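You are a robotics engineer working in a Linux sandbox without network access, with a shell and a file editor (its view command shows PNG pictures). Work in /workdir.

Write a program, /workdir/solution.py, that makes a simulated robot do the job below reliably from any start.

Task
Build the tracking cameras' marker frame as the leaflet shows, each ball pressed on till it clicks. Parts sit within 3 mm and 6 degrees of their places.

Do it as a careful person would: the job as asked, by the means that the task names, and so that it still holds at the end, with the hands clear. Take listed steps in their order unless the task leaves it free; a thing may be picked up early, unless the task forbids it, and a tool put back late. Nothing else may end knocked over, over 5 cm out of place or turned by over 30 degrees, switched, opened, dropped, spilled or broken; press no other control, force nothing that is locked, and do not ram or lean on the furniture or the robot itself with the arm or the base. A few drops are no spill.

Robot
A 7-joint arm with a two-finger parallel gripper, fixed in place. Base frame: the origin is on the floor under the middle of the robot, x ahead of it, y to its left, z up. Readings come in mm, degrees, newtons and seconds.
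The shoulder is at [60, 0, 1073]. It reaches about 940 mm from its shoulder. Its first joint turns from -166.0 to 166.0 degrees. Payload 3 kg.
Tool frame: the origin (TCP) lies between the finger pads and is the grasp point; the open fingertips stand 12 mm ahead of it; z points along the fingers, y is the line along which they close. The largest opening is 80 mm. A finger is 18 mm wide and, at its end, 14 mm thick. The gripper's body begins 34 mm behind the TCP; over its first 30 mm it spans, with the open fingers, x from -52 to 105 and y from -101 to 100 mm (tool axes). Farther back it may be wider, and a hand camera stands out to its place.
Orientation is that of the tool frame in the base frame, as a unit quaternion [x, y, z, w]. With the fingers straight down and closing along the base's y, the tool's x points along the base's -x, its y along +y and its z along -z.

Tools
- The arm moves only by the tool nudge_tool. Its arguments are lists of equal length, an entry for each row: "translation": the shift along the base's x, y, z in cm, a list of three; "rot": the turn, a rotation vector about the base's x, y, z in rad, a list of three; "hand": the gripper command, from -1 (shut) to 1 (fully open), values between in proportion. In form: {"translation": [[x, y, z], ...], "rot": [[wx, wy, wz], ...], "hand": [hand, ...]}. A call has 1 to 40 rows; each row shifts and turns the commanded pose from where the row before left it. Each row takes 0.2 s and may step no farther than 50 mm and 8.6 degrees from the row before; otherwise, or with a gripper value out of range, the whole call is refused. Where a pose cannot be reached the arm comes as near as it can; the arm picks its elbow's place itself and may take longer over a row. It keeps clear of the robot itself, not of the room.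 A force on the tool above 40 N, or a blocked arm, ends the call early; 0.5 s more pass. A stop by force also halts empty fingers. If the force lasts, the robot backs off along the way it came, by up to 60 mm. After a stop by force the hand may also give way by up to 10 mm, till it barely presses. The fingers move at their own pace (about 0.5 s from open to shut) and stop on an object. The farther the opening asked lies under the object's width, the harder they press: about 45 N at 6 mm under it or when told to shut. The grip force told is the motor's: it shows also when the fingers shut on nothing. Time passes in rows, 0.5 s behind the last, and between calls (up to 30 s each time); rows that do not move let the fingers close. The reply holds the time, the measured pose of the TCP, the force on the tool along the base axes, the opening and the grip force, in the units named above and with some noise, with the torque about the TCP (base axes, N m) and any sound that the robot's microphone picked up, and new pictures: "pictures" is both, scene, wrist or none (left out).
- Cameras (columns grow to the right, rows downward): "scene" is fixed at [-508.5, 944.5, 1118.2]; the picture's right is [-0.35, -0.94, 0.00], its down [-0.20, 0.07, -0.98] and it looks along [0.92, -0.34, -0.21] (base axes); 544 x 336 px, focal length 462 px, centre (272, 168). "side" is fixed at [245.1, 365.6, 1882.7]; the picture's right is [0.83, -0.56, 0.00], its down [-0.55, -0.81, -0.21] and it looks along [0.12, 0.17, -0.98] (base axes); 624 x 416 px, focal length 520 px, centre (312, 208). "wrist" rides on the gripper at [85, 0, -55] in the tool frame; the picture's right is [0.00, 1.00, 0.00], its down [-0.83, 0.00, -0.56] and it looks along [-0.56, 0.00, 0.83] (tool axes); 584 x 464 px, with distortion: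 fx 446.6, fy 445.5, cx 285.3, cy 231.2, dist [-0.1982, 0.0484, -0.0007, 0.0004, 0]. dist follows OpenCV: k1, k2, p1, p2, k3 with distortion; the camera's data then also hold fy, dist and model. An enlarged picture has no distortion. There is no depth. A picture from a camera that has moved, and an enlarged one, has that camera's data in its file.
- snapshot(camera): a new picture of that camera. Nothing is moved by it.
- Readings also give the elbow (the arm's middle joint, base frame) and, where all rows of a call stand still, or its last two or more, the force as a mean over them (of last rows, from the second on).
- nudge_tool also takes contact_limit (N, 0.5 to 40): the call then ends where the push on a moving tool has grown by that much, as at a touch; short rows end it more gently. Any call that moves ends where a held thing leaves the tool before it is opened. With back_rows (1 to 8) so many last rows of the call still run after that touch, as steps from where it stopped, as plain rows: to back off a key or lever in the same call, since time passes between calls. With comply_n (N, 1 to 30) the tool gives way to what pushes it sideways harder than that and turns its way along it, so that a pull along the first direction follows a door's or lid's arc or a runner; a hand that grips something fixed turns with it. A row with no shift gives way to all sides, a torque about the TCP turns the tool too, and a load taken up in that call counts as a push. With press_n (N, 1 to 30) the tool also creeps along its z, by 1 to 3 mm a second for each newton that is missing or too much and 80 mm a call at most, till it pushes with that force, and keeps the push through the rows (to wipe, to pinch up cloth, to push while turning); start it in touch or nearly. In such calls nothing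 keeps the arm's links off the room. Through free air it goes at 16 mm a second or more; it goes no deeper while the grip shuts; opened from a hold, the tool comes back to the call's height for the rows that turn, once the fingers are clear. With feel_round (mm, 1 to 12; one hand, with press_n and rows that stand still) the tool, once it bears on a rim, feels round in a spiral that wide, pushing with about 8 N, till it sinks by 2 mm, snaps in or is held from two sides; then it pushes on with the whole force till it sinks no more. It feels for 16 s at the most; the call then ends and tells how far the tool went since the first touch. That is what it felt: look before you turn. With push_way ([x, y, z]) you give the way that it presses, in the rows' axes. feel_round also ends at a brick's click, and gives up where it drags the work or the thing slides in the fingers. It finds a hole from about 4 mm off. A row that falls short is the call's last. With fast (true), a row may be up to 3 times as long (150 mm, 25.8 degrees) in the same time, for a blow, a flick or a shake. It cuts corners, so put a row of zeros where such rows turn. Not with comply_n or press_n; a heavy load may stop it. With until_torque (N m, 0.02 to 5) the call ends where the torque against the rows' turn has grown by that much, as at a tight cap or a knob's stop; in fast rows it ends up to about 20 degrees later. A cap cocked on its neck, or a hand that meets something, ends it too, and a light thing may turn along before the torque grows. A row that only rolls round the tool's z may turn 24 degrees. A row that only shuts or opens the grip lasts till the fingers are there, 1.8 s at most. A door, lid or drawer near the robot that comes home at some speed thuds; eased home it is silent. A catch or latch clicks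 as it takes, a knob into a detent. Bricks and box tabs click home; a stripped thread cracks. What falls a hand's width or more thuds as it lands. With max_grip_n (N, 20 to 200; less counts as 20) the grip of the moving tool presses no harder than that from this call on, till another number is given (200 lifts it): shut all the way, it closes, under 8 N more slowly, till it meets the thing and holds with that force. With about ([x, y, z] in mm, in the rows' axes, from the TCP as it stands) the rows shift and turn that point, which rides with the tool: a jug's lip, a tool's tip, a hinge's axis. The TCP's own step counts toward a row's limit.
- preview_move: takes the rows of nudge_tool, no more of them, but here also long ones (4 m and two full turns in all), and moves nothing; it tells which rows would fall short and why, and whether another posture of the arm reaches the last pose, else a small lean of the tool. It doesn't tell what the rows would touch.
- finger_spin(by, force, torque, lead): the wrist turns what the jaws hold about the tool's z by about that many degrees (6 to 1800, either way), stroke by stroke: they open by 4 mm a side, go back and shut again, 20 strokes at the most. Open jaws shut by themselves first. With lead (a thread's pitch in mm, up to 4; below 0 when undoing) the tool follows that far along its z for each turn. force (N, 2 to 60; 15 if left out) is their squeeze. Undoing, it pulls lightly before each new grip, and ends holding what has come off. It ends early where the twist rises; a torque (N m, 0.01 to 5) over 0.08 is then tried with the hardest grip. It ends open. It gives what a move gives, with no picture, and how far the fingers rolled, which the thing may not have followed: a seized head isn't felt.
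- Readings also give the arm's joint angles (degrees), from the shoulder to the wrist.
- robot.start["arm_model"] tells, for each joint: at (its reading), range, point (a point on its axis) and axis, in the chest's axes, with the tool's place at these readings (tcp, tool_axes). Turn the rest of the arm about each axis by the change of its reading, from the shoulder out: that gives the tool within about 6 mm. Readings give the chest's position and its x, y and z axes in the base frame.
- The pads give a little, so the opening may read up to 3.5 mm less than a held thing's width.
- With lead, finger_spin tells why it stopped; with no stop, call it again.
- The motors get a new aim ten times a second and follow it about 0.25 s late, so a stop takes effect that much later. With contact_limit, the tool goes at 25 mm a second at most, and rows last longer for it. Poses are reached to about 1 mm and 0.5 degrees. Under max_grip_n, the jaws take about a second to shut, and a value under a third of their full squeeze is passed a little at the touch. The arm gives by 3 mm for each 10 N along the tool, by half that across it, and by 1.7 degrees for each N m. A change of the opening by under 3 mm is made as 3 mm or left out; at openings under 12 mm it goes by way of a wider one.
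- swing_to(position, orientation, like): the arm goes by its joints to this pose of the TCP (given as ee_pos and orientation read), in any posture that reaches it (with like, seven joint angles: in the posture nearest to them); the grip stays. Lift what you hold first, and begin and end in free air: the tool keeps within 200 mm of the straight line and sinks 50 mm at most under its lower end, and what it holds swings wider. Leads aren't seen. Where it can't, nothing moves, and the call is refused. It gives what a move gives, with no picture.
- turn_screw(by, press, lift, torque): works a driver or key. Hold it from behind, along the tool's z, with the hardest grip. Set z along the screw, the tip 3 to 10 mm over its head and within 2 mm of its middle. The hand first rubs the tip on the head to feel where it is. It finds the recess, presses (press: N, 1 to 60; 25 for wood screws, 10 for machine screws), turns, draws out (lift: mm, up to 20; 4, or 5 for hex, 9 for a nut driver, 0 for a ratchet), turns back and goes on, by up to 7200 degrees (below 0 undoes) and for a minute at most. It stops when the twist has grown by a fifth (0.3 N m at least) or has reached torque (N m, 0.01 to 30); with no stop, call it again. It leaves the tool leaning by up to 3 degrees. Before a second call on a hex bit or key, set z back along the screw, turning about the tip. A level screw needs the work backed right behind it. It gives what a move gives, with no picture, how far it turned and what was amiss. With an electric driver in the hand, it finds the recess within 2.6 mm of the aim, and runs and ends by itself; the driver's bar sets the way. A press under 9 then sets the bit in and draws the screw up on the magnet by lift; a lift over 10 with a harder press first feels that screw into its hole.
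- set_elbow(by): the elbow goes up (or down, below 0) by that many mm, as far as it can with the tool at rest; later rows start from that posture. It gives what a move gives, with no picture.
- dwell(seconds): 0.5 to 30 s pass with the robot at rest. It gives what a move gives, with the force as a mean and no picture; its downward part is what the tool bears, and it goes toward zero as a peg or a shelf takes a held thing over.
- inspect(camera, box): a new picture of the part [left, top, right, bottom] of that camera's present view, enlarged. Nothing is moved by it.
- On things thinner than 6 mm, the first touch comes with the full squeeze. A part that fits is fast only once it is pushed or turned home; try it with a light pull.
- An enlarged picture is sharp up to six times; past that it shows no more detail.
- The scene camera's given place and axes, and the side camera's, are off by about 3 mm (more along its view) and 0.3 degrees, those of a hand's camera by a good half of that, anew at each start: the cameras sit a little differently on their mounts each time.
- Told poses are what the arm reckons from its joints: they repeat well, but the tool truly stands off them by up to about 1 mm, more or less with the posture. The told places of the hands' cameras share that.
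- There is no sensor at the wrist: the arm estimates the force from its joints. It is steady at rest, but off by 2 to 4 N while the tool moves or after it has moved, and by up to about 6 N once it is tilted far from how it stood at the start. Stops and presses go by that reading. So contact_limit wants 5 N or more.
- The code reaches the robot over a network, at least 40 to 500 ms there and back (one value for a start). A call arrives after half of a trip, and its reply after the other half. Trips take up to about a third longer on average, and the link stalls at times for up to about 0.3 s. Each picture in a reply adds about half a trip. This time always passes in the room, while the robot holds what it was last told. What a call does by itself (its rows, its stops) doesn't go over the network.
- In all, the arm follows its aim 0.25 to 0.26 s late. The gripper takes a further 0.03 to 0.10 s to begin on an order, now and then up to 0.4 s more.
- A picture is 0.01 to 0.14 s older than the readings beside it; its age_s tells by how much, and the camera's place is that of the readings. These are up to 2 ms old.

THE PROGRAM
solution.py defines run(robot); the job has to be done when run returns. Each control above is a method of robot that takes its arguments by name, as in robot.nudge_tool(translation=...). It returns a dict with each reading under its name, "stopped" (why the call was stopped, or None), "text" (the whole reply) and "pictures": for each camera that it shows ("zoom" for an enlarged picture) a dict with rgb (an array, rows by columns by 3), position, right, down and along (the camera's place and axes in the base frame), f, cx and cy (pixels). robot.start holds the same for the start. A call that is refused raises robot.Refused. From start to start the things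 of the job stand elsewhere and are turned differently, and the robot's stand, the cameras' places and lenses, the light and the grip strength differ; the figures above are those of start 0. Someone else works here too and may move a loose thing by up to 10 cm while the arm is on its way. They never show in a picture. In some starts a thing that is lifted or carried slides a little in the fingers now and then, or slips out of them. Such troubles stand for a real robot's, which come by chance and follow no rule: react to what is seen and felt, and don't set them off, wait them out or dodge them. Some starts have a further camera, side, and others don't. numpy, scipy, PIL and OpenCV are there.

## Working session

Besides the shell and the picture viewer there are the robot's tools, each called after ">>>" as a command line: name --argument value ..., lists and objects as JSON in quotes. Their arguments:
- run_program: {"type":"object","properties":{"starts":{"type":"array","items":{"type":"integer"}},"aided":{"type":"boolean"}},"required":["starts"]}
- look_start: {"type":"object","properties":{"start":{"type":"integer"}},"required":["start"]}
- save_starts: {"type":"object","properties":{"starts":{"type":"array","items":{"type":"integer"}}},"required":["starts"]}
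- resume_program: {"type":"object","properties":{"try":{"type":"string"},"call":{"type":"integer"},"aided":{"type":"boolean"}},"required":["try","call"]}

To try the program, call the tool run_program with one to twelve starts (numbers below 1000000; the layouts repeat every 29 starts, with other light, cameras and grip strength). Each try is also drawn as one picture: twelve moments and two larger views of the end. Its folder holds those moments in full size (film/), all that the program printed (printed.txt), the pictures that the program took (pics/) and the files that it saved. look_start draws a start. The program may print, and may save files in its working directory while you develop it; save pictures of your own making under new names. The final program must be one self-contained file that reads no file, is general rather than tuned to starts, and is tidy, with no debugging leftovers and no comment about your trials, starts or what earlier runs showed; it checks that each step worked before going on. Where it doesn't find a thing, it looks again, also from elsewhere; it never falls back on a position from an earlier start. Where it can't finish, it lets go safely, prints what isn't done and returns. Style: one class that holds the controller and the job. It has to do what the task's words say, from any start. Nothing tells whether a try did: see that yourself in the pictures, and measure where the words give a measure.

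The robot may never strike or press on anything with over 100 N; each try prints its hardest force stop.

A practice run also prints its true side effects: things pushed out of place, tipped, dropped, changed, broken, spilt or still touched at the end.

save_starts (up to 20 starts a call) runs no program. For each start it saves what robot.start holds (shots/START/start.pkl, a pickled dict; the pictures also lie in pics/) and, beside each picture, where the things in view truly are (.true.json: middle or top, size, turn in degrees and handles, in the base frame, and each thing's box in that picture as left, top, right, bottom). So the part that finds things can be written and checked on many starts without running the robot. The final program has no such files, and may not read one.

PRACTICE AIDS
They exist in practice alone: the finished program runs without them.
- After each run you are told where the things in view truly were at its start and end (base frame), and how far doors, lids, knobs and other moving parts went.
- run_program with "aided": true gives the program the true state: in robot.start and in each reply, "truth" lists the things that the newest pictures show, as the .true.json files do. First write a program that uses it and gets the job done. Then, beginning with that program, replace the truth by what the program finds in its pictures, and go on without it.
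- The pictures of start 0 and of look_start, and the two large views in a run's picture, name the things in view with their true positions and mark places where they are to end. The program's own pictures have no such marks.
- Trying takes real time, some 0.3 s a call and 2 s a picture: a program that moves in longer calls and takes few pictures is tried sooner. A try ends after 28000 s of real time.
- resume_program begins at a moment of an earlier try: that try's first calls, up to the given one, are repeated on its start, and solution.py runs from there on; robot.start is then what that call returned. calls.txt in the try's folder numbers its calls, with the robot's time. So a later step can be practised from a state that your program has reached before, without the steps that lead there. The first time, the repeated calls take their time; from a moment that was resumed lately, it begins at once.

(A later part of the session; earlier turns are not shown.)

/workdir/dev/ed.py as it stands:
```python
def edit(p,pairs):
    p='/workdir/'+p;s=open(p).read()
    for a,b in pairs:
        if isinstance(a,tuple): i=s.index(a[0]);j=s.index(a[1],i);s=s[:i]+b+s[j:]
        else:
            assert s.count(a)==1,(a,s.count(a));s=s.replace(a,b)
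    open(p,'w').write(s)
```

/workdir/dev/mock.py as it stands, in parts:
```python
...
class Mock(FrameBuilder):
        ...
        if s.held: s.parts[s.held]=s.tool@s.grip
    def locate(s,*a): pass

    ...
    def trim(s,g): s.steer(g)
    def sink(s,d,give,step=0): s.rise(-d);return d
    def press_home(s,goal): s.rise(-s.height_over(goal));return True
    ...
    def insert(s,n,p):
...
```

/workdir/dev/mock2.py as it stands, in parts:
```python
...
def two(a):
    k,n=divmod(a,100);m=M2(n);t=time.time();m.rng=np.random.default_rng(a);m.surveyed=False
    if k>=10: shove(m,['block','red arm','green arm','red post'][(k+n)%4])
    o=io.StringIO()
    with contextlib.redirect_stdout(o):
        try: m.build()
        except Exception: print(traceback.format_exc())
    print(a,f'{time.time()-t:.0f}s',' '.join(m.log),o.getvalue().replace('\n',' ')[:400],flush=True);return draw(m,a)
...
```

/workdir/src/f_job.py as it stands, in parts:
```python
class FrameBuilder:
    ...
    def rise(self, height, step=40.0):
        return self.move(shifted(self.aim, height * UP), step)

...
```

```bash
cd /workdir && python - <<'E'
import sys
sys.path.insert(0,'dev')
from ed import edit
edit('dev/mock.py',[("def sink(s,d,give,step=0): s.rise(-d);return d","def sink(s,d,give,step=0): d=d if s.held else min(d,5);s.rise(-d);return d")])
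E
./build.sh && cd dev && grep -n "frame_before" -A12 ../src/e_parts.py | head -40; (timeout 560 python mock2.py 6 106 206 306 1006 1106 1206 1306 > ../tmp/m2.txt 2>&1; cat ../tmp/m2.txt)
```

```text
1890 solution.py
145:def frame_before(name, block):
146-    """Points that the frame takes up by the time that a part's turn comes."""
147-    later = list(BASES)[list(BASES).index(name):]
148-    return np.vstack([*clouds_of(completed({"block": block}), *later).values()])
149-
150-
151-def swept(frames, boxes):
152-    """Points that fill the boxes in all of the frames."""
153-    points = np.vstack([lattice(*(np.linspace(a, b, int((b - a) / 15) + 2) for a, b in box.T)) for box in boxes])
154-    return np.unique(np.rint(np.vstack([place(frame, points) for frame in frames]) / 12), axis=0) * 12
106 38s S DRAG greena:1.7/t35 S block:27.4/t0 Traceback (most recent call last):   File "/workdir/dev/mock2.py", line 22, in two     try: m.build()          ~~~~~~~^^   File "/workdir/src/f_job.py", line 845, in build     self.site_block()     ~~~~~~~~~~~~~~~^^   File "/workdir/src/f_job.py", line 754, in site_block     self.slide_block(plan)     ~~~~~~~~~~~~~~~~^^^^^^   File "/workdir/src/f_job.py", line 688, in slide_block     self.take("bl
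6 38s S DRAG greena:1.8/t35 S block:27.2/t0 Traceback (most recent call last):   File "/workdir/dev/mock2.py", line 22, in two     try: m.build()          ~~~~~~~^^   File "/workdir/src/f_job.py", line 845, in build     self.site_block()     ~~~~~~~~~~~~~~~^^   File "/workdir/src/f_job.py", line 754, in site_block     self.slide_block(plan)     ~~~~~~~~~~~~~~~~^^^^^^   File "/workdir/src/f_job.py", line 688, in slide_block     self.take("bl
306 36s S DRAG greena:1.8/t35 S block:27.1/t0 Traceback (most recent call last):   File "/workdir/dev/mock2.py", line 22, in two     try: m.build()          ~~~~~~~^^   File "/workdir/src/f_job.py", line 845, in build     self.site_block()     ~~~~~~~~~~~~~~~^^   File "/workdir/src/f_job.py", line 754, in site_block     self.slide_block(plan)     ~~~~~~~~~~~~~~~~^^^^^^   File "/workdir/src/f_job.py", line 688, in slide_block     self.take("bl
206 39s S DRAG greena:1.8/t35 S block:27.3/t0 Traceback (most recent call last):   File "/workdir/dev/mock2.py", line 22, in two     try: m.build()          ~~~~~~~^^   File "/workdir/src/f_job.py", line 845, in build     self.site_block()     ~~~~~~~~~~~~~~~^^   File "/workdir/src/f_job.py", line 754, in site_block     self.slide_block(plan)     ~~~~~~~~~~~~~~~~^^^^^^   File "/workdir/src/f_job.py", line 688, in slide_block     self.take("bl
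1106 36s <red arm> S DRAG greena:1.8/t35 S block:28.3/t0 Traceback (most recent call last):   File "/workdir/dev/mock2.py", line 22, in two     try: m.build()          ~~~~~~~^^   File "/workdir/src/f_job.py", line 845, in build     self.site_block()     ~~~~~~~~~~~~~~~^^   File "/workdir/src/f_job.py", line 754, in site_block     self.slide_block(plan)     ~~~~~~~~~~~~~~~~^^^^^^   File "/workdir/src/f_job.py", line 688, in slide_block     self.take("bl
1006 54s <block> S DRAG greena:1.0/t35 S DRAG greena:0.1/t20 S greena:3.1/t10 Traceback (most recent call last):   File "/workdir/dev/mock2.py", line 22, in two     try: m.build()          ~~~~~~~^^   File "/workdir/src/f_job.py", line 845, in build     self.site_block()     ~~~~~~~~~~~~~~~^^   File "/workdir/src/f_job.py", line 753, in site_block     elif not self.make_way("block", plan):              ~~~~~~~~~~~~~^^^^^^^^^^^^^^^   File "/workdir/src/f_job.py", line 739, i
1206 38s <green arm> S DRAG greena:1.9/t35 S block:27.2/t0 Traceback (most recent call last):   File "/workdir/dev/mock2.py", line 22, in two     try: m.build()          ~~~~~~~^^   File "/workdir/src/f_job.py", line 845, in build     self.site_block()     ~~~~~~~~~~~~~~~^^   File "/workdir/src/f_job.py", line 754, in site_block     self.slide_block(plan)     ~~~~~~~~~~~~~~~~^^^^^^   File "/workdir/src/f_job.py", line 688, in slide_block     self.take("bl
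1306 48s <red post> S DRAG greena:1.5/t35 S DRAG greena:0.9/t35 S greena:1.8/t10 Traceback (most recent call last):   File "/workdir/dev/mock2.py", line 22, in two     try: m.build()          ~~~~~~~^^   File "/workdir/src/f_job.py", line 845, in build     self.site_block()     ~~~~~~~~~~~~~~~^^   File "/workdir/src/f_job.py", line 753, in site_block     elif not self.make_way("block", plan):              ~~~~~~~~~~~~~^^^^^^^^^^^^^^^   File "/workdir/src/f_job.py", line 739, i
```

```bash
cd /workdir && sed -i 's/def locate(s,\*a): pass/def locate(s,*a,**k): pass/' dev/mock.py && sed -i 's/print(traceback.format_exc())/print(traceback.format_exc()[-350:])/' dev/mock2.py && cd dev && (timeout 570 python mock2.py 6 106 1006 1106 1206 1306 > ../tmp/m2.txt 2>&1; cat ../tmp/m2.txt)
```

```text
6 109s S DRAG greena:1.8/t35 S block:27.2/t0 DRAG redarm:0.9/t35 S DRAG redarm:0.4/t20 S block:24.1/t0 DRAG greena:0.8/t35 S redarm:2.1/t22 greena:1.6/t-10 bluepo:0.1/t10 greenp:2.2/t30 redpos:0.7/t10 firstb:0.7/t10 second:3.6/t20 thirdb:0.8/t10 views2 3.1 0.7 SHORT The frame is built. 
106 127s S DRAG greena:1.7/t35 S block:27.4/t0 DRAG redarm:0.9/t35 S DRAG redarm:0.4/t20 S block:23.7/t0 DRAG greena:0.7/t35 S greena:4.2/t10 PARK block:18.2/t0 redarm:2.1/t22 greena:2.1/t0 bluepo:0.1/t10 greenp:2.6/t20 redpos:0.6/t10 firstb:0.8/t10 second:3.4/t20 thirdb:0.8/t10 views2 3.1 0.7 SHORT The frame is built. 
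1006 104s <block> S DRAG greena:1.0/t35 S DRAG greena:0.1/t20 S greena:3.1/t10 PARK block:16.2/t0 DRAG redarm:1.0/t35 S redarm:2.9/t-10 PARK redarm:0.9/t10 greena:0.8/t10 bluepo:0.1/t10 greenp:0.0/t10 redpos:0.7/t10 firstb:0.9/t10 second:0.6/t10 thirdb:0.8/t10 views2 0.3 0.7 SHORT The frame is built. 
1106 107s <red arm> S DRAG greena:1.8/t35 S block:28.3/t0 DRAG redarm:1.8/t35 S DRAG redarm:0.8/t35 S redarm:3.3/t-10 PARK DRAG greena:1.5/t35 S redarm:1.5/t10 greena:2.4/t0 bluepo:0.1/t10 greenp:1.7/t20 redpos:1.0/t10 firstb:0.7/t10 second:2.5/t20 thirdb:1.1/t10 views2 2.3 1.2 SHORT The frame is built. 
1206 92s <green arm> S DRAG greena:1.9/t35 S block:27.2/t0 DRAG redarm:0.9/t35 S DRAG redarm:0.4/t20 S DRAG greena:0.7/t20 S block:19.6/t0 redarm:2.3/t22 greena:2.2/t0 bluepo:0.1/t10 greenp:1.9/t30 redpos:0.8/t10 firstb:0.7/t10 second:3.3/t30 thirdb:0.8/t10 views2 2.8 0.7 SHORT The frame is built. 
1306 84s <red post> S DRAG greena:1.5/t35 S DRAG greena:0.9/t35 S greena:1.8/t10 PARK block:16.9/t0 DRAG redarm:0.9/t35 S redarm:3.0/t-10 PARK redarm:1.3/t10 greena:0.6/t10 bluepo:0.2/t10 greenp:0.0/t10 redpos:1.3/t20 firstb:0.9/t10 second:0.6/t10 thirdb:0.9/t10 views2 0.3 0.7 SHORT The frame is built. 
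```

>>> run_program --starts '[133,134,135,136,137,138,139,140,141,142,143,151]'

```text
start 133: the program ran to its end; ended at 682 s after 501 calls; force stops 0; side effects: none; picture: runs/036_start133/film.png
truly, at the start (base frame, mm): corner block middle [485.0, 531.0, 784.0], turned -81.0 degrees; red arm middle [190.0, 707.0, 784.0], turned -169.0 degrees; green arm middle [410.0, 646.0, 784.0], turned 141.0 degrees; green post middle [630.0, 305.0, 823.0], turned -59.0 degrees; blue post middle [658.0, 258.0, 838.0], turned -59.0 degrees; red post middle [609.0, 566.0, 805.0], turned -47.0 degrees; marker ball middle [635.0, 180.0, 811.0], turned -59.0 degrees; marker ball middle [607.0, 228.0, 811.0], turned -59.0 degrees; marker ball middle [579.0, 275.0, 811.0], turned -59.0 degrees; marker holder middle [633.0, 243.0, 788.0], turned -59.0 degrees
truly, at the end (base frame, mm): corner block middle [387.0, 511.0, 784.0], turned -68.0 degrees; red arm middle [428.0, 413.0, 784.0], turned -68.0 degrees; green arm middle [468.0, 544.0, 784.0], turned 22.0 degrees; green post middle [513.0, 562.0, 821.0], turned -52.0 degrees; blue post middle [387.0, 511.0, 836.0], turned -54.0 degrees; red post middle [454.0, 349.0, 809.0], turned 36.0 degrees; marker ball middle [454.0, 349.0, 849.0], turned -67.0 degrees; marker ball middle [513.0, 562.0, 874.0], turned -68.0 degrees; marker ball middle [387.0, 511.0, 904.0], turned -68.0 degrees; charging plug middle [594.0, 648.0, 778.0], turned 141.0 degrees; marker holder middle [632.0, 243.0, 788.0], turned -59.0 degrees; leaflet middle [444.0, 867.0, 907.0], turned -53.0 degrees
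The frame is built.
cpu 106

start 134: the program ran to its end; ended at 730 s after 480 calls; force stops 0; side effects: none; picture: runs/036_start134/film.png
truly, at the start (base frame, mm): corner block middle [419.0, 571.0, 784.0], turned 119.0 degrees; red arm middle [309.0, 726.0, 784.0], turned -67.0 degrees; green arm middle [261.0, 626.0, 784.0], turned -42.0 degrees; green post middle [545.0, 491.0, 823.0], turned -50.0 degrees; blue post middle [580.0, 448.0, 838.0], turned -50.0 degrees; red post middle [429.0, 313.0, 805.0], turned -120.0 degrees; marker ball middle [570.0, 368.0, 811.0], turned -50.0 degrees; marker ball middle [534.0, 410.0, 811.0], turned -50.0 degrees; marker ball middle [499.0, 452.0, 811.0], turned -50.0 degrees
truly, at the end (base frame, mm): corner block middle [343.0, 472.0, 784.0], turned 80.0 degrees; red arm middle [362.0, 579.0, 784.0], turned 80.0 degrees; green arm middle [256.0, 488.0, 784.0], turned 170.0 degrees; green post middle [208.0, 496.0, 821.0], turned -40.0 degrees; blue post middle [343.0, 473.0, 836.0], turned -55.0 degrees; red post middle [373.0, 646.0, 809.0], turned -114.0 degrees; marker ball middle [373.0, 646.0, 849.0], turned -24.0 degrees; marker ball middle [208.0, 496.0, 874.0], turned -85.0 degrees; marker ball middle [343.0, 473.0, 904.0], turned -40.0 degrees; charging plug middle [524.0, 647.0, 778.0], turned 141.0 degrees; marker holder middle [557.0, 429.0, 788.0], turned -50.0 degrees; leaflet middle [386.0, 910.0, 907.0], turned -50.0 degrees
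The frame is built.
cpu 117

start 135: the program ran to its end; ended at 722 s after 540 calls; force stops 0; side effects: none; picture: runs/036_start135/film.png
truly, at the start (base frame, mm): corner block middle [247.0, 740.0, 784.0], turned 79.0 degrees; red arm middle [419.0, 541.0, 784.0], turned 36.0 degrees; green arm middle [350.0, 631.0, 784.0], turned 25.0 degrees; green post middle [600.0, 409.0, 823.0], turned -22.0 degrees; blue post middle [651.0, 389.0, 838.0], turned -22.0 degrees; red post middle [606.0, 614.0, 805.0], turned 110.0 degrees; marker ball middle [680.0, 313.0, 811.0], turned -22.0 degrees; marker ball middle [629.0, 333.0, 811.0], turned -22.0 degrees; marker ball middle [578.0, 354.0, 811.0], turned -22.0 degrees
truly, at the end (base frame, mm): corner block middle [306.0, 715.0, 784.0], turned 164.0 degrees; red arm middle [204.0, 745.0, 784.0], turned 164.0 degrees; green arm middle [282.0, 630.0, 784.0], turned -106.0 degrees; green post middle [268.0, 583.0, 821.0], turned -32.0 degrees; blue post middle [306.0, 715.0, 836.0], turned -16.0 degrees; red post middle [138.0, 764.0, 809.0], turned 36.0 degrees; marker ball middle [268.0, 583.0, 874.0], turned -16.0 degrees; marker ball middle [138.0, 764.0, 849.0], turned -62.0 degrees; marker ball middle [306.0, 715.0, 904.0], turned -16.0 degrees; leaflet middle [456.0, 875.0, 907.0], turned -54.0 degrees
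The frame is built.
cpu 87

start 136: the program ran to its end; ended at 900 s after 523 calls; force stops 0; side effects: none; picture: runs/036_start136/film.png
truly, at the start (base frame, mm): corner block middle [343.0, 591.0, 784.0], turned 52.0 degrees; red arm middle [104.0, 724.0, 784.0], turned 104.0 degrees; green arm middle [276.0, 777.0, 784.0], turned 126.0 degrees; green post middle [583.0, 475.0, 823.0], turned -22.0 degrees; blue post middle [634.0, 454.0, 838.0], turned -22.0 degrees; red post middle [455.0, 624.0, 805.0], turned 180.0 degrees; marker ball middle [663.0, 378.0, 811.0], turned -22.0 degrees; marker ball middle [612.0, 399.0, 811.0], turned -22.0 degrees; marker ball middle [561.0, 419.0, 811.0], turned -22.0 degrees
truly, at the end (base frame, mm): corner block middle [363.0, 606.0, 784.0], turned 149.0 degrees; red arm middle [272.0, 661.0, 784.0], turned 149.0 degrees; green arm middle [318.0, 532.0, 784.0], turned -121.0 degrees; green post middle [292.0, 490.0, 821.0], turned -31.0 degrees; blue post middle [363.0, 606.0, 836.0], turned -16.0 degrees; red post middle [213.0, 696.0, 809.0], turned 179.0 degrees; marker ball middle [292.0, 490.0, 874.0], turned -16.0 degrees; marker ball middle [213.0, 696.0, 849.0], turned -17.0 degrees; marker ball middle [363.0, 606.0, 904.0], turned -16.0 degrees; charging plug middle [524.0, 718.0, 778.0], turned 141.0 degrees; leaflet middle [331.0, 947.0, 907.0], turned -45.0 degrees
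Setback: the red arm has left the fingers.
The frame is built.
cpu 190

start 137: the program ran to its end; ended at 754 s after 467 calls; force stops 0; side effects: none; picture: runs/036_start137/film.png
truly, at the start (base frame, mm): corner block middle [377.0, 353.0, 784.0], turned -103.0 degrees; red arm middle [91.0, 702.0, 784.0], turned 96.0 degrees; green arm middle [288.0, 569.0, 784.0], turned -163.0 degrees; green post middle [624.0, 367.0, 823.0], turned -53.0 degrees; blue post middle [657.0, 323.0, 838.0], turned -53.0 degrees; red post middle [465.0, 405.0, 805.0], turned 30.0 degrees; marker ball middle [642.0, 243.0, 811.0], turned -53.0 degrees; marker ball middle [609.0, 287.0, 811.0], turned -53.0 degrees; marker ball middle [576.0, 331.0, 811.0], turned -53.0 degrees; marker holder middle [633.0, 305.0, 788.0], turned -53.0 degrees
truly, at the end (base frame, mm): corner block middle [336.0, 432.0, 784.0], turned 14.0 degrees; red arm middle [439.0, 458.0, 784.0], turned 14.0 degrees; green arm middle [315.0, 517.0, 784.0], turned 104.0 degrees; green post middle [304.0, 565.0, 821.0], turned -46.0 degrees; blue post middle [336.0, 432.0, 836.0], turned -46.0 degrees; red post middle [506.0, 475.0, 809.0], turned 29.0 degrees; marker ball middle [336.0, 432.0, 904.0], turned -76.0 degrees; marker ball middle [506.0, 475.0, 849.0], turned -60.0 degrees; marker ball middle [304.0, 565.0, 874.0], turned -94.0 degrees; charging plug middle [524.0, 648.0, 778.0], turned 141.0 degrees; leaflet middle [354.0, 860.0, 907.0], turned -56.0 degrees; marker holder middle [633.0, 305.0, 788.0], turned -53.0 degrees
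The frame is built.
cpu 111

start 138: the program ran to its end; ended at 676 s after 478 calls; force stops 0; side effects: none; picture: runs/036_start138/film.png
truly, at the start (base frame, mm): corner block middle [383.0, 492.0, 784.0], turned -177.0 degrees; red arm middle [211.0, 663.0, 784.0], turned -42.0 degrees; green arm middle [291.0, 762.0, 784.0], turned 134.0 degrees; green post middle [560.0, 405.0, 823.0], turned -67.0 degrees; blue post middle [582.0, 354.0, 838.0], turned -67.0 degrees; red post middle [638.0, 198.0, 805.0], turned 148.0 degrees; marker ball middle [548.0, 280.0, 811.0], turned -67.0 degrees; marker ball middle [527.0, 331.0, 811.0], turned -67.0 degrees; marker ball middle [505.0, 381.0, 811.0], turned -67.0 degrees; marker holder middle [554.0, 342.0, 788.0], turned -67.0 degrees
truly, at the end (base frame, mm): corner block middle [382.0, 572.0, 784.0], turned 168.0 degrees; red arm middle [277.0, 594.0, 784.0], turned 168.0 degrees; green arm middle [363.0, 487.0, 784.0], turned -102.0 degrees; green post middle [352.0, 439.0, 821.0], turned -72.0 degrees; blue post middle [382.0, 571.0, 836.0], turned -72.0 degrees; red post middle [209.0, 608.0, 809.0], turned 152.0 degrees; marker ball middle [352.0, 439.0, 874.0], turned -72.0 degrees; marker ball middle [382.0, 571.0, 904.0], turned -87.0 degrees; marker ball middle [209.0, 608.0, 849.0], turned -72.0 degrees; charging plug middle [559.0, 683.0, 778.0], turned 141.0 degrees; marker holder middle [554.0, 342.0, 788.0], turned -67.0 degrees; leaflet middle [378.0, 936.0, 907.0], turned -54.0 degrees
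The frame is built.
cpu 111

start 139: the program ran to its end; ended at 731 s after 489 calls; force stops 0; side effects: none; picture: runs/036_start139/film.png
truly, at the start (base frame, mm): corner block middle [606.0, 431.0, 784.0], turned 98.0 degrees; red arm middle [252.0, 639.0, 784.0], turned 112.0 degrees; green arm middle [324.0, 700.0, 784.0], turned -29.0 degrees; green post middle [755.0, 351.0, 823.0], turned -43.0 degrees; blue post middle [795.0, 313.0, 838.0], turned -43.0 degrees; red post middle [635.0, 247.0, 805.0], turned 73.0 degrees; marker ball middle [795.0, 232.0, 811.0], turned -43.0 degrees; marker ball middle [754.0, 270.0, 811.0], turned -43.0 degrees; marker ball middle [714.0, 307.0, 811.0], turned -43.0 degrees
truly, at the end (base frame, mm): corner block middle [604.0, 448.0, 784.0], turned 125.0 degrees; red arm middle [544.0, 535.0, 784.0], turned 125.0 degrees; green arm middle [533.0, 397.0, 784.0], turned -145.0 degrees; green post middle [493.0, 369.0, 821.0], turned -55.0 degrees; blue post middle [605.0, 448.0, 836.0], turned -41.0 degrees; red post middle [505.0, 592.0, 809.0], turned 63.0 degrees; marker ball middle [493.0, 369.0, 874.0], turned -71.0 degrees; marker ball middle [505.0, 592.0, 849.0], turned -40.0 degrees; marker ball middle [605.0, 448.0, 904.0], turned -41.0 degrees; charging plug middle [665.0, 647.0, 778.0], turned 141.0 degrees; marker holder middle [775.0, 292.0, 788.0], turned -43.0 degrees; leaflet middle [506.0, 862.0, 907.0], turned -36.0 degrees
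Setback: the green arm is not where it was.
The frame is built.
cpu 119

start 140: the program ran to its end; ended at 584 s after 415 calls; force stops 0; side effects: none; picture: runs/036_start140/film.png
truly, at the start (base frame, mm): corner block middle [346.0, 497.0, 784.0], turned -130.0 degrees; red arm middle [405.0, 571.0, 784.0], turned -38.0 degrees; green arm middle [297.0, 723.0, 784.0], turned 121.0 degrees; green post middle [619.0, 341.0, 823.0], turned -40.0 degrees; blue post middle [661.0, 306.0, 838.0], turned -40.0 degrees; red post middle [587.0, 437.0, 805.0], turned 32.0 degrees; marker ball middle [665.0, 224.0, 811.0], turned -40.0 degrees; marker ball middle [623.0, 260.0, 811.0], turned -40.0 degrees; marker ball middle [581.0, 295.0, 811.0], turned -40.0 degrees; marker holder middle [642.0, 283.0, 788.0], turned -40.0 degrees
truly, at the end (base frame, mm): corner block middle [344.0, 481.0, 784.0], turned -46.0 degrees; red arm middle [418.0, 405.0, 784.0], turned -46.0 degrees; green arm middle [406.0, 542.0, 784.0], turned 44.0 degrees; green post middle [441.0, 576.0, 821.0], turned -45.0 degrees; blue post middle [344.0, 481.0, 836.0], turned -45.0 degrees; red post middle [466.0, 355.0, 809.0], turned 32.0 degrees; marker ball middle [344.0, 481.0, 904.0], turned -46.0 degrees; marker ball middle [466.0, 355.0, 849.0], turned -46.0 degrees; marker ball middle [441.0, 576.0, 874.0], turned -45.0 degrees; charging plug middle [559.0, 683.0, 778.0], turned 141.0 degrees; marker holder middle [642.0, 283.0, 788.0], turned -40.0 degrees
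The frame is built.
cpu 98

start 141: the program ran to its end; ended at 587 s after 441 calls; force stops 0; side effects: none; picture: runs/036_start141/film.png
truly, at the start (base frame, mm): corner block middle [586.0, 493.0, 784.0], turned -178.0 degrees; red arm middle [351.0, 645.0, 784.0], turned 112.0 degrees; green arm middle [436.0, 536.0, 784.0], turned -121.0 degrees; green post middle [685.0, 352.0, 823.0], turned -49.0 degrees; blue post middle [722.0, 310.0, 838.0], turned -49.0 degrees; red post middle [800.0, 318.0, 805.0], turned -56.0 degrees; marker ball middle [712.0, 230.0, 811.0], turned -49.0 degrees; marker ball middle [676.0, 271.0, 811.0], turned -49.0 degrees; marker ball middle [640.0, 313.0, 811.0], turned -49.0 degrees
truly, at the end (base frame, mm): corner block middle [619.0, 490.0, 784.0], turned 136.0 degrees; red arm middle [543.0, 564.0, 784.0], turned 136.0 degrees; green arm middle [559.0, 427.0, 784.0], turned -134.0 degrees; green post middle [526.0, 391.0, 821.0], turned -74.0 degrees; blue post middle [620.0, 490.0, 836.0], turned -44.0 degrees; red post middle [494.0, 612.0, 809.0], turned -56.0 degrees; marker ball middle [526.0, 391.0, 874.0], turned -44.0 degrees; marker ball middle [494.0, 612.0, 849.0], turned -44.0 degrees; marker ball middle [620.0, 490.0, 904.0], turned -44.0 degrees; charging plug middle [701.0, 683.0, 778.0], turned 141.0 degrees; marker holder middle [699.0, 291.0, 788.0], turned -49.0 degrees; leaflet middle [512.0, 890.0, 907.0], turned -35.0 degrees
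Setback: the block is not where it was.
The frame is built.
cpu 108

start 142: the program ran to its end; ended at 717 s after 448 calls; force stops 0; side effects: none; picture: runs/036_start142/film.png
truly, at the start (base frame, mm): corner block middle [509.0, 589.0, 784.0], turned 11.0 degrees; red arm middle [291.0, 589.0, 784.0], turned -33.0 degrees; green arm middle [351.0, 754.0, 784.0], turned -27.0 degrees; green post middle [698.0, 425.0, 823.0], turned -20.0 degrees; blue post middle [749.0, 406.0, 838.0], turned -20.0 degrees; red post middle [536.0, 423.0, 805.0], turned 155.0 degrees; marker ball middle [781.0, 331.0, 811.0], turned -20.0 degrees; marker ball middle [729.0, 350.0, 811.0], turned -20.0 degrees; marker ball middle [677.0, 368.0, 811.0], turned -20.0 degrees
truly, at the end (base frame, mm): corner block middle [408.0, 511.0, 784.0], turned -4.0 degrees; red arm middle [515.0, 504.0, 784.0], turned -4.0 degrees; green arm middle [414.0, 599.0, 784.0], turned 86.0 degrees; green post middle [417.0, 648.0, 821.0], turned -34.0 degrees; blue post middle [408.0, 511.0, 836.0], turned -34.0 degrees; red post middle [584.0, 500.0, 809.0], turned 151.0 degrees; marker ball middle [408.0, 511.0, 904.0], turned -18.0 degrees; marker ball middle [417.0, 648.0, 874.0], turned -4.0 degrees; marker ball middle [584.0, 500.0, 849.0], turned -34.0 degrees; charging plug middle [630.0, 683.0, 778.0], turned 141.0 degrees; leaflet middle [469.0, 903.0, 907.0], turned -47.0 degrees; marker holder middle [739.0, 378.0, 788.0], turned -20.0 degrees
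The frame is built.
cpu 102

start 143: the program ran to its end; ended at 731 s after 435 calls; force stops 0; side effects: none; picture: runs/036_start143/film.png
truly, at the start (base frame, mm): corner block middle [450.0, 555.0, 784.0], turned -62.0 degrees; red arm middle [200.0, 765.0, 784.0], turned 9.0 degrees; green arm middle [370.0, 683.0, 784.0], turned 17.0 degrees; green post middle [583.0, 458.0, 823.0], turned -72.0 degrees; blue post middle [599.0, 405.0, 838.0], turned -72.0 degrees; red post middle [722.0, 340.0, 805.0], turned 50.0 degrees; marker ball middle [559.0, 335.0, 811.0], turned -72.0 degrees; marker ball middle [542.0, 387.0, 811.0], turned -72.0 degrees; marker ball middle [526.0, 440.0, 811.0], turned -72.0 degrees
truly, at the end (base frame, mm): corner block middle [388.0, 536.0, 784.0], turned -5.0 degrees; red arm middle [494.0, 527.0, 784.0], turned -5.0 degrees; green arm middle [396.0, 622.0, 784.0], turned 85.0 degrees; green post middle [400.0, 671.0, 821.0], turned -79.0 degrees; blue post middle [388.0, 535.0, 836.0], turned -79.0 degrees; red post middle [563.0, 521.0, 809.0], turned 46.0 degrees; marker ball middle [563.0, 521.0, 849.0], turned -79.0 degrees; marker ball middle [388.0, 535.0, 904.0], turned -95.0 degrees; marker ball middle [400.0, 671.0, 874.0], turned -35.0 degrees; charging plug middle [595.0, 718.0, 778.0], turned 141.0 degrees; marker holder middle [571.0, 396.0, 788.0], turned -72.0 degrees; leaflet middle [459.0, 945.0, 907.0], turned -50.0 degrees
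The frame is built.
cpu 83

start 151: the program ran to its end; ended at 1106 s after 752 calls; force stops 0; side effects: none; picture: runs/036_start151/film.png
truly, at the start (base frame, mm): corner block middle [754.0, 325.0, 784.0], turned 94.0 degrees; red arm middle [753.0, 530.0, 784.0], turned -107.0 degrees; green arm middle [894.0, 303.0, 784.0], turned -73.0 degrees; green post middle [769.0, 65.0, 823.0], turned -73.0 degrees; blue post middle [785.0, 12.0, 838.0], turned -73.0 degrees; red post middle [851.0, 144.0, 805.0], turned 56.0 degrees; marker ball middle [743.0, -58.0, 811.0], turned -73.0 degrees; marker ball middle [728.0, -5.0, 811.0], turned -73.0 degrees; marker ball middle [712.0, 48.0, 811.0], turned -73.0 degrees
truly, at the end (base frame, mm): corner block middle [833.0, 205.0, 784.0], turned 111.0 degrees; red arm middle [795.0, 305.0, 784.0], turned 111.0 degrees; green arm middle [752.0, 173.0, 784.0], turned -158.0 degrees; green post middle [706.0, 155.0, 821.0], turned -84.0 degrees; blue post middle [833.0, 205.0, 836.0], turned -38.0 degrees; red post middle [770.0, 370.0, 809.0], turned -27.0 degrees; marker ball middle [770.0, 370.0, 849.0], turned -38.0 degrees; marker ball middle [706.0, 155.0, 874.0], turned -68.0 degrees; marker ball middle [833.0, 205.0, 904.0], turned -23.0 degrees; marker holder middle [756.0, 4.0, 788.0], turned -73.0 degrees; charging plug middle [1028.0, 187.0, 778.0], turned 96.0 degrees; leaflet middle [1068.0, 483.0, 907.0], turned -89.0 degrees
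The frame is built.
cpu 196
```

```bash
cd /workdir && cat src/b_vision.py src/c_survey.py
```

```text
def level_frame(name, pose):
    return level(middle_of(name, pose), yaw_of(pose))


def floor_under(name, pose):
    return min(place(pose, piece.points)[:, 2].min() for piece in MODELS[name])


def resting(name, height, tilt=0.0):
    """A part's pose as it stands, or lies tilted, on a surface at a height."""
    pose = make_pose(turn=(0, tilt, 0))
    return shifted(pose, (height - floor_under(name, pose)) * UP - middle_of(name, pose) * FLAT * (tilt > 0))


def project(view, points, camera=None):
    """The pixels and depths of points."""
    camera = view.camera if camera is None else camera
    local = (points - camera[:3, 3]) @ camera[:3, :3]
    depth = np.maximum(local[..., 2], 1.0)
    return local[..., :2] / depth[..., None] * view.focal + view.centre, depth


def sample(image, pixels):
    pixels = pixels.astype(np.float32)
    return cv2.remap(image, pixels[..., 0], pixels[..., 1], cv2.INTER_LINEAR)


def entry(piece, pose, eye, points, margin):
    """How far beyond each point its line of sight enters the piece; inf where it misses."""
    inverse = np.linalg.inv(pose)
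    eye, points = place(inverse, eye), place(inverse, points)
    rate = unit(points - eye) @ piece.planes[:, :3].T
    crossing = (margin - piece.planes[:, 3] - points @ piece.planes[:, :3].T) / np.where(rate == 0, 1e-9, rate)
    enter = np.where(rate < 0, crossing, -np.inf).max(1)
    leave = np.where(rate >= 0, crossing, np.inf).min(1)
    return np.where(enter < leave, enter, np.inf)


def outline(view, piece, pose):
    """Evenly spaced points of a piece's silhouette, with their outward normals in the picture."""
    pixels, depth = project(view, place(pose, piece.points))
    if depth.min() < 20:
        return np.zeros((0, 3)), np.zeros((0, 2))
    hull = cv2.convexHull(pixels.astype(np.float32), returnPoints=False).ravel()
    hull = np.append(hull, hull[0])
    sides = np.diff(pixels[hull], axis=0)
    lengths = np.linalg.norm(sides, axis=1) + 1e-9
    ends = np.cumsum(lengths)
    stops = np.arange(0.5, ends[-1], max(2.5, 1.2 * view.focal / depth.mean()))
    side = np.searchsorted(ends, stops)
    back = ((ends[side] - stops) / lengths[side])[:, None]
    points = piece.points[hull[side]] * back + piece.points[hull[side + 1]] * (1 - back)
    normals = sides[side, ::-1] * [1, -1] / lengths[side, None]
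    return points, normals * np.sign(dot(normals, pixels[hull[side]] - pixels.mean(0)))


def contours(view, name, pose, others):
    """The edges of a part that a view should show: (tone, points in the part, normals)."""
    eye = view.camera[:3, 3]
    found = []
    for piece in MODELS[name]:
        tone = piece.tone or ("grey" if is_lying(pose) else None)
        if tone is None or (piece.planes is None and pose[:3, 2] @ unit(eye - pose[:3, 3]) < 0.3):
            continue
        points, normals = outline(view, piece, pose)
        if not len(points):
            continue
        spots = place(pose, points)
        keep = sample(view.valid, project(view, spots)[0][None])[0] > 0.99
        if not keep.any():
            continue
        for other, other_pose in {**others, name: pose}.items():
            if np.linalg.norm(middle_of(other, other_pose) - spots.mean(0)) > 260:
                continue
            for cover in MODELS[other]:
                if cover.planes is None or cover is piece or (other == name and piece.planes is None):
                    continue
                beyond = entry(cover, other_pose, eye, spots, 0.8)
                keep &= np.isinf(beyond) if cover.tone == tone != "dark" else beyond > -3
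        if keep.any():
            found.append((tone, points[keep], normals[keep]))
    return found


def outline_size(view, name, pose, others):
    return sum(len(points) for _, points, _ in contours(view, name, pose, others))


def contrast(tone, step):
    """How well a colour step from outside to inside suits a tone; any step suits grey."""
    return 0.7 * np.linalg.norm(step, axis=-1) if tone == "grey" else step @ np.array(TONES[tone])


def find_edges(view, tone, spots, normals, reach):
    """The strongest fall of a tone along each normal: its offset in pixels and its height."""
    pixels, depth = project(view, spots)
    span = int(np.clip(reach * view.focal / depth.mean(), 2.5, 40) * 2)
    steps = np.arange(-span - 3, span + 4) / 2
    lines = pixels[:, None] + steps[None, :, None] * normals[:, None]
    across = normals[:, None, ::-1] * [1, -1]
    profile = sum(sample(view.image, lines + k * across) for k in (-1.5, 0, 1.5)) / 3
    fall = contrast(tone, profile[:, :-4] - profile[:, 4:])
    best = np.argmax(fall[:, 1:-1], axis=1) + 1
    before, peak, after = (fall[np.arange(len(fall)), best + k] for k in (-1, 0, 1))
    fine = np.clip((after - before) / (2 * np.maximum(2 * peak - before - after, 1e-6)), -0.5, 0.5)
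    return steps[best + 2] + fine / 2, np.where(peak >= np.maximum(before, after), peak, 0.0)


def search(name, pose, views, others, reach, turn):
    """The level shift and turn of a part that lays its outline best on the pictures' edges."""
    step = reach / 7
    moves = lattice(np.arange(-7, 8) * step, np.arange(-7, 8) * step, np.linspace(-turn, turn, 7 if turn else 1))
    middle = middle_of(name, pose)
    score = -1e-3 * np.linalg.norm(moves, axis=1)
    for view in views:
        scale = view.focal / project(view, middle)[1]
        blur = max(0.6 * step * scale, 0.7)
        image = cv2.GaussianBlur(view.image, (0, 0), blur)
        for tone, points, normals in contours(view, name, pose, others):
            spots = place(pose, points)
            swing = np.cross(UP, spots - middle) * np.radians(moves[:, 2])[:, None, None]
            pixels = project(view, spots + swing + (moves * FLAT)[:, None])[0]
            fall = contrast(tone, sample(image, pixels - blur * normals) - sample(image, pixels + blur * normals))
            score += (np.tanh(fall / 0.12) * sample(view.valid, pixels)).sum(1)
    move = moves[np.argmax(score)]
    return level(middle + move * FLAT, move[2]) @ shifted(pose, -middle)


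def fit(name, pose, views, others, slack, reach=2.0, pivot=None, camera_slack=(0,) * 6):
    """Fits a part's outline to the edges in the views.

    slack tells how far the pose may be off along and about the axes of the pivot (if none is
    given, level ones in the part's middle), camera_slack the same for the camera's mount. Gives
    the pose, the share of the outline that the pictures bear out, and the mount's correction.
    """
    spread = np.array([*slack, *camera_slack], float)
    free = np.flatnonzero(spread)
    pivot = level_frame(name, pose) if pivot is None else pivot
    on_pivot = np.linalg.inv(pivot) @ pose

    def state(x):
        x = x * spread
        return pivot @ make_pose(x[:3], x[3:6]) @ on_pivot, make_pose(x[6:9], x[9:])

    def misses(x):
        part, mount = state(x)
        return np.concatenate([(dot(project(view, place(part, points), view.camera @ mount)[0], normals)[:, 0]
                                - seen) * size for view, points, normals, seen, size in matches])

    x = np.zeros(12)
    for span in (reach, 0.6 * reach, 1.0, 0.7):
        part, mount = state(x)
        matches, heights, grain = [], [], []
        for view in views:
            moved = view._replace(camera=view.camera @ mount)
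            for tone, points, normals in contours(moved, name, part, others):
                pixels, depth = project(moved, place(part, points))
                offset, height = find_edges(moved, tone, place(part, points), normals, span)
                matches.append((view, points, normals, dot(pixels, normals)[:, 0] + offset, depth / view.focal))
                heights.append(height)
                grain.append(np.maximum(0.5 * depth / view.focal, 0.15))
        if sum(map(len, heights)) < 8:
            return pose, 0.0, np.eye(4)
        heights, grain = np.concatenate(heights), np.concatenate(grain)
        trust = np.clip((heights - 0.02) / 0.06, 0, 1)
        for width in np.array([1.0, 0.5, 0.3, 0.2, 0.2]) * span:
            miss = misses(x)
            weight = trust / (1 + (miss / np.maximum(width, grain)) ** 2) ** 2 / (2 * grain) ** 2
            slopes = np.stack([(misses(x + 1e-3 * np.eye(12)[k]) - miss) / 1e-3 for k in free], 1)
            x[free] -= np.linalg.solve(slopes.T * weight @ slopes + np.eye(len(free)),
                                       slopes.T @ (weight * miss) + x[free])
    part, mount = state(x)
    return part, float(np.mean((np.abs(misses(x)) < 2.5 * grain) & (heights > 0.03))), mount


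def undistorted(picture):
    """A picture as a pinhole camera would take it: image, valid pixels, focal length, centre."""
    image = picture["rgb"].astype(np.float32)
    valid = np.zeros(image.shape[:2], np.float32)
    valid[3:-3, 3:-3] = 1
    focal, centre = picture["f"], np.array([picture["cx"], picture["cy"]])
    if "dist" in picture:
        lens = np.array([[focal, 0, centre[0]], [0, picture["fy"], centre[1]], [0, 0, 1]])
        centre = centre + [40, 25]
        pinhole = np.array([[focal, 0, centre[0]], [0, focal, centre[1]], [0, 0, 1]])
        size = (image.shape[1] + 80, image.shape[0] + 50)
        maps = cv2.initUndistortRectifyMap(lens, np.array(picture["dist"], float), None, pinhole, size, cv2.CV_32FC1)
        image = cv2.remap(image, *maps, cv2.INTER_CUBIC, borderMode=cv2.BORDER_REPLICATE)
        valid = cv2.remap(valid, *maps, cv2.INTER_NEAREST)
    return image, valid, focal, centre


def without(view, points, margin):
    """The view with the hull of some points, and a margin round it, left out."""
    pixels, depth = project(view, points)
    hull = cv2.convexHull(np.clip(pixels, -8000, 8000).astype(np.int32))
    valid = cv2.fillConvexPoly(view.valid.copy(), hull, 0)
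    width = int(np.clip(2 * margin * view.focal / np.median(depth), 1, 200))
    return view._replace(valid=cv2.polylines(valid, [hull], True, 0, width))


def camera_pose(picture):
    pose = make_pose(picture["position"])
    axes = np.column_stack([picture["right"], picture["down"], picture["along"]])
    pose[:3, :3] = Rotation.from_matrix(axes).as_matrix()
    return pose


def table_colour(pictures):
    pixels = np.vstack([picture["rgb"][:330:4, ::4].reshape(-1, 3) for picture in pictures]).astype(np.float32)
    return np.median(pixels[pixels.sum(1) >= np.percentile(pixels.sum(1), 70)], 0)


def make_view(picture, tool, opening, white, mount):
    """A wrist picture, balanced so that the table is white, with the fingers left out."""
    image, valid, focal, centre = undistorted(picture)
    view = View(cv2.GaussianBlur(image / white, (0, 0), 0.6), valid, camera_pose(picture) @ mount, focal, centre)
    for side in (1, -1):
        view = without(view, place(tool, (FINGER + [0, opening / 2, 0]) * [1, side, 1]), 2.5)
    return view


CELL = 3.0
OFF_GROUND = -25.0
CLASSES = ("red", "green", "blue", "wood", "dark")

# Coloured patches of the leaflet's drawing "from above", by their corners.
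LEAFLET_PRINT = {"red": ((112, 38), (188, 50)), "green": ((84, 66), (96, 118)), "dark": ((71, 25), (109, 63))}

Chart = namedtuple("Chart", "origin cells")


def classify(image):
    """How red, green, blue, wooden and dark each pixel is, from 0 to 1."""
    red, green, blue = cv2.split(image)
    top = np.maximum(image.max(2), 0.15)
    return np.clip(np.dstack([
        (red - green - 1.2 * np.maximum(green - blue, 0)) / top * 5 - 0.3,
        (green - np.maximum(red, blue)) / top * 7 - 0.3,
        (blue - np.maximum(red, green)) / top * 6 - 0.5,
        np.minimum(red - green, green - blue) / top * 8 - 0.6,
        (0.8 - top) * 4 - 3 * (top - image.min(2)) / top]), 0, 1)


def shows_colour(view, name, pose):
    """Whether a view shows a post's own colour where the post is thought to be."""
    points = np.outer(np.linspace(SPIGOT, POST_LENGTH[name] - STUD, 9), UP) + ring(7, 0)[::6, None]
    pixels = project(view, place(pose, points))[0]
    return classify(sample(view.image, pixels))[..., CLASSES.index(name.split()[0])].mean() > 0.15


def overhangs(view, name, pose):
    """Whether a view shows an arm's colour beyond one of its supposed ends, as when it has moved lengthwise."""
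    pixels = project(view, place(pose, lattice((-7, ARM_LENGTH[name] + 7), (-5, 0, 5), (0, THICKNESS))))[0][None]
    colour = classify(sample(view.image, pixels))[..., CLASSES.index(name.split()[0])] * sample(view.valid, pixels)
    return colour.reshape(2, 3, 2).mean(1).min(1).max() > 0.3


def right_way_round(views, name, pose):
    """An arm's pose, turned end for end if the views show its dark hole where the dovetail should be."""
    spots = place(pose, np.linspace((HOLE_FROM_END, 0, THICKNESS), (ARM_LENGTH[name] - HOLE_FROM_END, 0, THICKNESS), 7))
    evidence = 0.0
    for view in views:
        pixels = project(view, spots)[0][None]
        light, seen = sample(view.image, pixels)[0].max(1), sample(view.valid, pixels)[0] > 0.99
        if seen.sum() > 2:
            shade = seen * np.maximum(1 - light / np.median(light[seen]), 0)
            evidence += shade[-1] - shade[0]
    return pose if evidence > -0.3 else pose @ level((ARM_LENGTH[name], 0, 0), 180)


def from_above(view, image, origin, shape, height, cell=CELL):
    """An image laid out on a level grid, and where the view holds it."""
    x, y = np.meshgrid(*(origin[k] + cell * np.arange(shape[1 - k], dtype=np.float32) for k in (0, 1)))
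    pixels = project(view, np.dstack([x, y, np.full_like(x, height)]))[0]
    return sample(image, pixels), sample(view.valid, pixels) > 0.99


def covered_area(views, height, cell=CELL):
    """Origin and shape of a grid that holds what the views look at."""
    spots = []
    for view in views:
        eye, along = view.camera[:3, 3], view.camera[:3, 2]
        distance = (height - eye[2]) / along[2]
        spots += [(eye + along * distance)[:2] + side * 0.62 * distance for side in (-1, 1)]
    origin = np.min(spots, 0)
    return origin, tuple(((np.max(spots, 0) - origin) / cell).astype(int)[::-1])


def find_table_height(views):
    """The height at which the coloured parts fall together in neighbouring views."""
    colours = [classify(view.image)[..., :4].sum(2) for view in views]
    details = [cv2.GaussianBlur(c, (0, 0), 2.5) - cv2.GaussianBlur(c, (0, 0), 8) for c in colours]
    heights = np.arange(560.0, 980.0, 6.0)
    agreement = np.zeros(len(heights))
    for k in range(len(views) - 1):
        area = covered_area(views[k:k + 1], heights.mean(), 6.0)
        for n, height in enumerate(heights):
            (a, seen_a), (b, seen_b) = (from_above(views[i], details[i], *area, height, 6.0) for i in (k, k + 1))
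            agreement[n] += (a * b)[seen_a & seen_b].sum()
    best = int(np.clip(np.argmax(agreement), 1, len(heights) - 2))
    curve = np.polyfit(heights[best - 1:best + 2], agreement[best - 1:best + 2], 2)
    return -curve[1] / (2 * curve[0]) - THICKNESS


def triangulate(views):
    """Points of print and texture that neighbouring views share."""
    sift, matcher = cv2.SIFT_create(contrastThreshold=0.025), cv2.BFMatcher()
    features = [sift.detectAndCompute(np.clip(view.image.mean(2) * 190, 0, 255).astype(np.uint8),
                                      view.valid.astype(np.uint8)) for view in views]
    found = [np.zeros((0, 3))]
    for k in range(len(views) - 1):
        (keys_a, codes_a), (keys_b, codes_b) = features[k:k + 2]
        if min(len(keys_a), len(keys_b)) < 2:
            continue
        pairs = np.array([[keys_a[m.queryIdx].pt, keys_b[m.trainIdx].pt] for m, second in
                          matcher.knnMatch(codes_a, codes_b, k=2) if m.distance < 0.85 * second.distance])
        if not len(pairs):
            continue
        eyes = [view.camera[:3, 3] for view in views[k:k + 2]]
        rays = [unit(np.column_stack([(pairs[:, i] - view.centre) / view.focal, np.ones(len(pairs))]))
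                @ view.camera[:3, :3].T for i, view in enumerate(views[k:k + 2])]
        normal = np.cross(*rays)
        lengths = dot(np.cross(eyes[1] - eyes[0], rays[1]), normal) / dot(normal, normal)
        meet = (np.abs(unit(normal) @ (eyes[1] - eyes[0])) < 3.0) & (lengths[:, 0] > 150)
        found.append((eyes[0] + rays[0] * lengths)[meet])
    return np.vstack(found)


def find_leaflet(views, table):
    """The leaflet's pose, from the leaning plane that most raised points lie in, or None."""
    points = triangulate(views)
    points = points[(points[:, 2] > table + 32) & (points[:, 2] < table + 290)]
    if len(points) < 15:
        return None
    a, b, c = points[np.random.default_rng(0).integers(len(points), size=(3, 1500))]
    normals = unit(np.cross(b - a, c - a) + 1e-6)
    near = np.abs(normals @ points.T - dot(normals, a)) < 6
    near[(np.abs(normals[:, 2]) > 0.7) | (np.abs(normals[:, 2]) < 0.3)] = False
    points = points[near[np.argmax(near.sum(1))]]
    if len(points) < 15:
        return None
    apart = np.linalg.norm(points[:, None] - points, axis=2)
    points = points[(apart < 45).sum(1) >= min(4, (apart < 45).sum(1).max())]
    middle = points.mean(0)
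    normal = np.linalg.svd(points - middle, full_matrices=False)[2][2]
    normal *= np.sign(normal[2])
    along = unit(np.cross(UP, normal))
    rise = np.cross(normal, along)
    foot = middle + rise * (table - middle[2]) / rise[2]
    pose = make_pose(foot)
    pose[:3, :3] = np.column_stack([along, rise, normal])
    shifts = lattice(np.arange(-300, 300, 3), np.arange(-20, 21, 4), [0])
    score = 0
    for tone, corners in LEAFLET_PRINT.items():
        spots = place(pose, shifts[:, None] + lattice(*np.linspace(*corners, 6).T, [0]))
        pixels = [project(view, spots)[0] for view in views]
        seen = np.array([sample(view.valid, p) for view, p in zip(views, pixels)])
        shown = np.array([sample(classify(view.image), p)[..., CLASSES.index(tone)] for view, p in zip(views, pixels)])
        score = score + ((seen * shown).sum(0) / (seen.sum(0) + 0.1)).mean(1) / len(LEAFLET_PRINT)
    return shifted(pose, along * shifts[np.argmax(score), 0]) if score.max() > 0.5 else None


def stamp(mask, origin, points, value=1):
    """Fills the ground plan of some points into a grid."""
    hull = cv2.convexHull(((points[:, :2] - origin) / CELL * 8).astype(np.int32))
    return cv2.fillConvexPoly(mask, hull, value, shift=3)


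def grown(mask, distance):
    return cv2.distanceTransform((mask == 0).astype(np.uint8), cv2.DIST_L2, 5) * CELL <= distance


def peaks(scores, origin, least, count):
    """The places and cells of the highest peaks of a grid."""
    for _ in range(count):
        row, column = np.unravel_index(np.argmax(scores), scores.shape)
        if scores[row, column] > least:
            yield np.array([*(origin + CELL * np.array([column, row])), 0]), (row, column)
        cv2.circle(scores, (int(column), int(row)), int(24 / CELL), -9.0, -1)


def guesses(name, rest, views, classes):
    """Likely poses of a part that lies as in the pose rest, from its colours seen from above."""
    pieces = [piece for piece in MODELS[name] if piece.tone in CLASSES]
    tones = {piece.tone for piece in pieces}
    body = place(rest, pieces[0].points)
    standing = np.ptp(body[:, 2]) > 30
    height = body[:, 2].mean() if standing else body[:, 2].max()
    origin, shape = covered_area(views, height)
    layers = [from_above(view, image, origin, shape, height) for view, image in zip(views, classes)]
    mosaic = sum(image * seen[..., None] for image, seen in layers) / (sum(seen for _, seen in layers)[..., None] + 0.1)
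    mosaic = mosaic.astype(np.float32)
    middle = middle_of(name, rest) * FLAT
    half = int(np.linalg.norm((corners_of(name, rest) - middle)[:, :2], axis=1).max() / CELL) + 7
    best, best_yaw = np.full(shape, -9.0), np.zeros(shape)
    for yaw in np.arange(0, 1 if standing else 360 if len(tones) > 1 else 180, 7.5):
        pose = level((0, 0, 0), yaw) @ shifted(rest, -middle)
        score = np.zeros(shape)
        for tone in tones:
            inside = np.zeros((2 * half + 1,) * 2, np.uint8)
            for piece in pieces:
                if piece.tone == tone:
                    stamp(inside, -half * CELL, place(pose, piece.points))
            around = grown(inside, 16) & ~grown(inside, 5)
            kernel = inside / inside.sum() - around / around.sum()
            score += cv2.filter2D(mosaic[..., CLASSES.index(tone)], -1, kernel) / len(tones)
        best_yaw[score > best] = yaw
        best = np.maximum(best, score)
    return [level(spot, best_yaw[cell] + flip) @ shifted(rest, -middle)
            for spot, cell in peaks(best, origin, 0.15, 3) for flip in ((0,) if standing else (0, 180))]


def roundness(views, origin, shape, height, step=0.1):
    """How well each cell of a level grid stands out by a step of light from a ring of a ball's size round it."""
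    score, count = np.zeros((2, *shape))
    for view in views:
        light = cv2.GaussianBlur(view.image.min(2), (0, 0), 1.0)
        falls = np.tanh([(from_above(view, light, origin + 4 * way, shape, height)[0]
                          - from_above(view, light, origin + 12.5 * way, shape, height)[0]) / step
                         for way in heading(np.arange(0, 360, 30))[:, :2]])
        seen = from_above(view, light, origin, shape, height)[1]
        score, count = score + seen * (falls.mean(0) - falls.std(0) / 2), count + seen
    return score / (count + 0.2)


def find_ball(views, table, ground, others):
    """A ball that lies anywhere on the table or on a flat part, as it would stand there, or None."""
    for other in filter(is_round, others):
        views = [without(view, corners_of(other, others[other]), 1) for view in views]
    origin, shape = covered_area(views, table)
    raised = np.zeros(shape, np.uint8)
    for other in {"holder", "block", *ARM_LENGTH} & others.keys():
        stamp(raised, origin, corners_of(other, others[other]))
    on_part, on_table = (roundness(views, origin, shape, table + 15 + rise) for rise in (HOLDER_HEIGHT, 0))
    collar_up = roundness(views, origin, shape, table + 25, -0.4)
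    score = np.where(raised, on_part, np.maximum(on_table, collar_up))
    for spot, cell in peaks(score, origin, 0.62, 4):
        if raised[cell] or ground is None or lookup(ground, spot) > -20:
            return make_pose(spot + (table + HOLDER_HEIGHT * raised[cell]) * UP)
    return None


def misprint(view, name, pose):
    """The share of a ball in a view that is black where its sphere should show, or light where its collar should."""
    points = place(pose, lattice(range(-12, 13, 2), range(-12, 13, 2), range(1, 31, 2)))
    depths = np.array([entry(piece, pose, view.camera[:3, 3], points, -0.8) for piece in MODELS[name]])
    pixels = project(view, points)[0][None]
    seen = np.isfinite(depths.min(0)) & (sample(view.valid, pixels)[0] > 0.99)
    light, collar = sample(view.image, pixels)[0].max(1)[seen], depths.argmin(0)[seen] == 1
    return np.mean((light < 0.5 * np.percentile(light, 60)) != collar) if len(light) else 1.0


def leanings(name, pose):
    """A long part as it lies flat, and as it would with either end or both on another part."""
    frame, pitch = level_frame(name, pose), np.degrees(np.arctan(1.3 * THICKNESS / np.ptp(BOUNDS[name], axis=0).max()))
    return [frame @ make_pose(rise * THICKNESS * UP, (0, side * pitch, 0)) @ np.linalg.inv(frame) @ pose
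            for rise, side in ((0, 0), (0.6, 1), (0.6, -1), (1, 0))]


def find_ground(views, table, parts):
    """The bare table and what loose parts cover of it, as a chart of the distance to its border."""
    origin, shape = covered_area(views, table)
    roughness = np.full(shape, np.inf)
    for view in views:
        smooth = np.log(cv2.GaussianBlur(view.image, (0, 0), 1.2) + 0.1)
        slope = np.hypot(*(cv2.Sobel(smooth, -1, k, 1 - k) / 8 for k in (0, 1))).max(2)
        slope, seen = from_above(view, cv2.dilate(slope, np.ones((5, 5))), origin, shape, table)
        roughness = np.minimum(roughness, np.where(seen, slope, np.inf))
    taken, fixed = np.zeros((2, *shape), np.uint8)
    for name, pose in parts.items():
        stamp(fixed if name in ("holder", "leaflet") else taken, origin, corners_of(name, pose))
    labels = cv2.connectedComponents((~grown(roughness > 0.022, 8)).astype(np.uint8))[1]
    votes = np.bincount(labels[grown(taken, 70)], minlength=2)
    ground = grown(labels == np.argmax(votes[1:]) + 1, 9)
    hidden = ~grown(~grown(ground | grown(taken, 4), 35), 35) & grown(taken, 45)
    free = (ground | hidden) & (fixed == 0)
    inside, outside = (cv2.distanceTransform(side.astype(np.uint8), cv2.DIST_L2, 5) * CELL for side in (free, ~free))
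    return Chart(origin, np.maximum(inside - outside, OFF_GROUND))


def lookup(chart, points):
    index = np.rint((points[..., :2] - chart.origin) / CELL).astype(int)
    inside = ((index >= 0) & (index < chart.cells.shape[::-1])).all(-1)
    return np.where(inside, chart.cells[index[..., 1] * inside, index[..., 0] * inside], OFF_GROUND)
```

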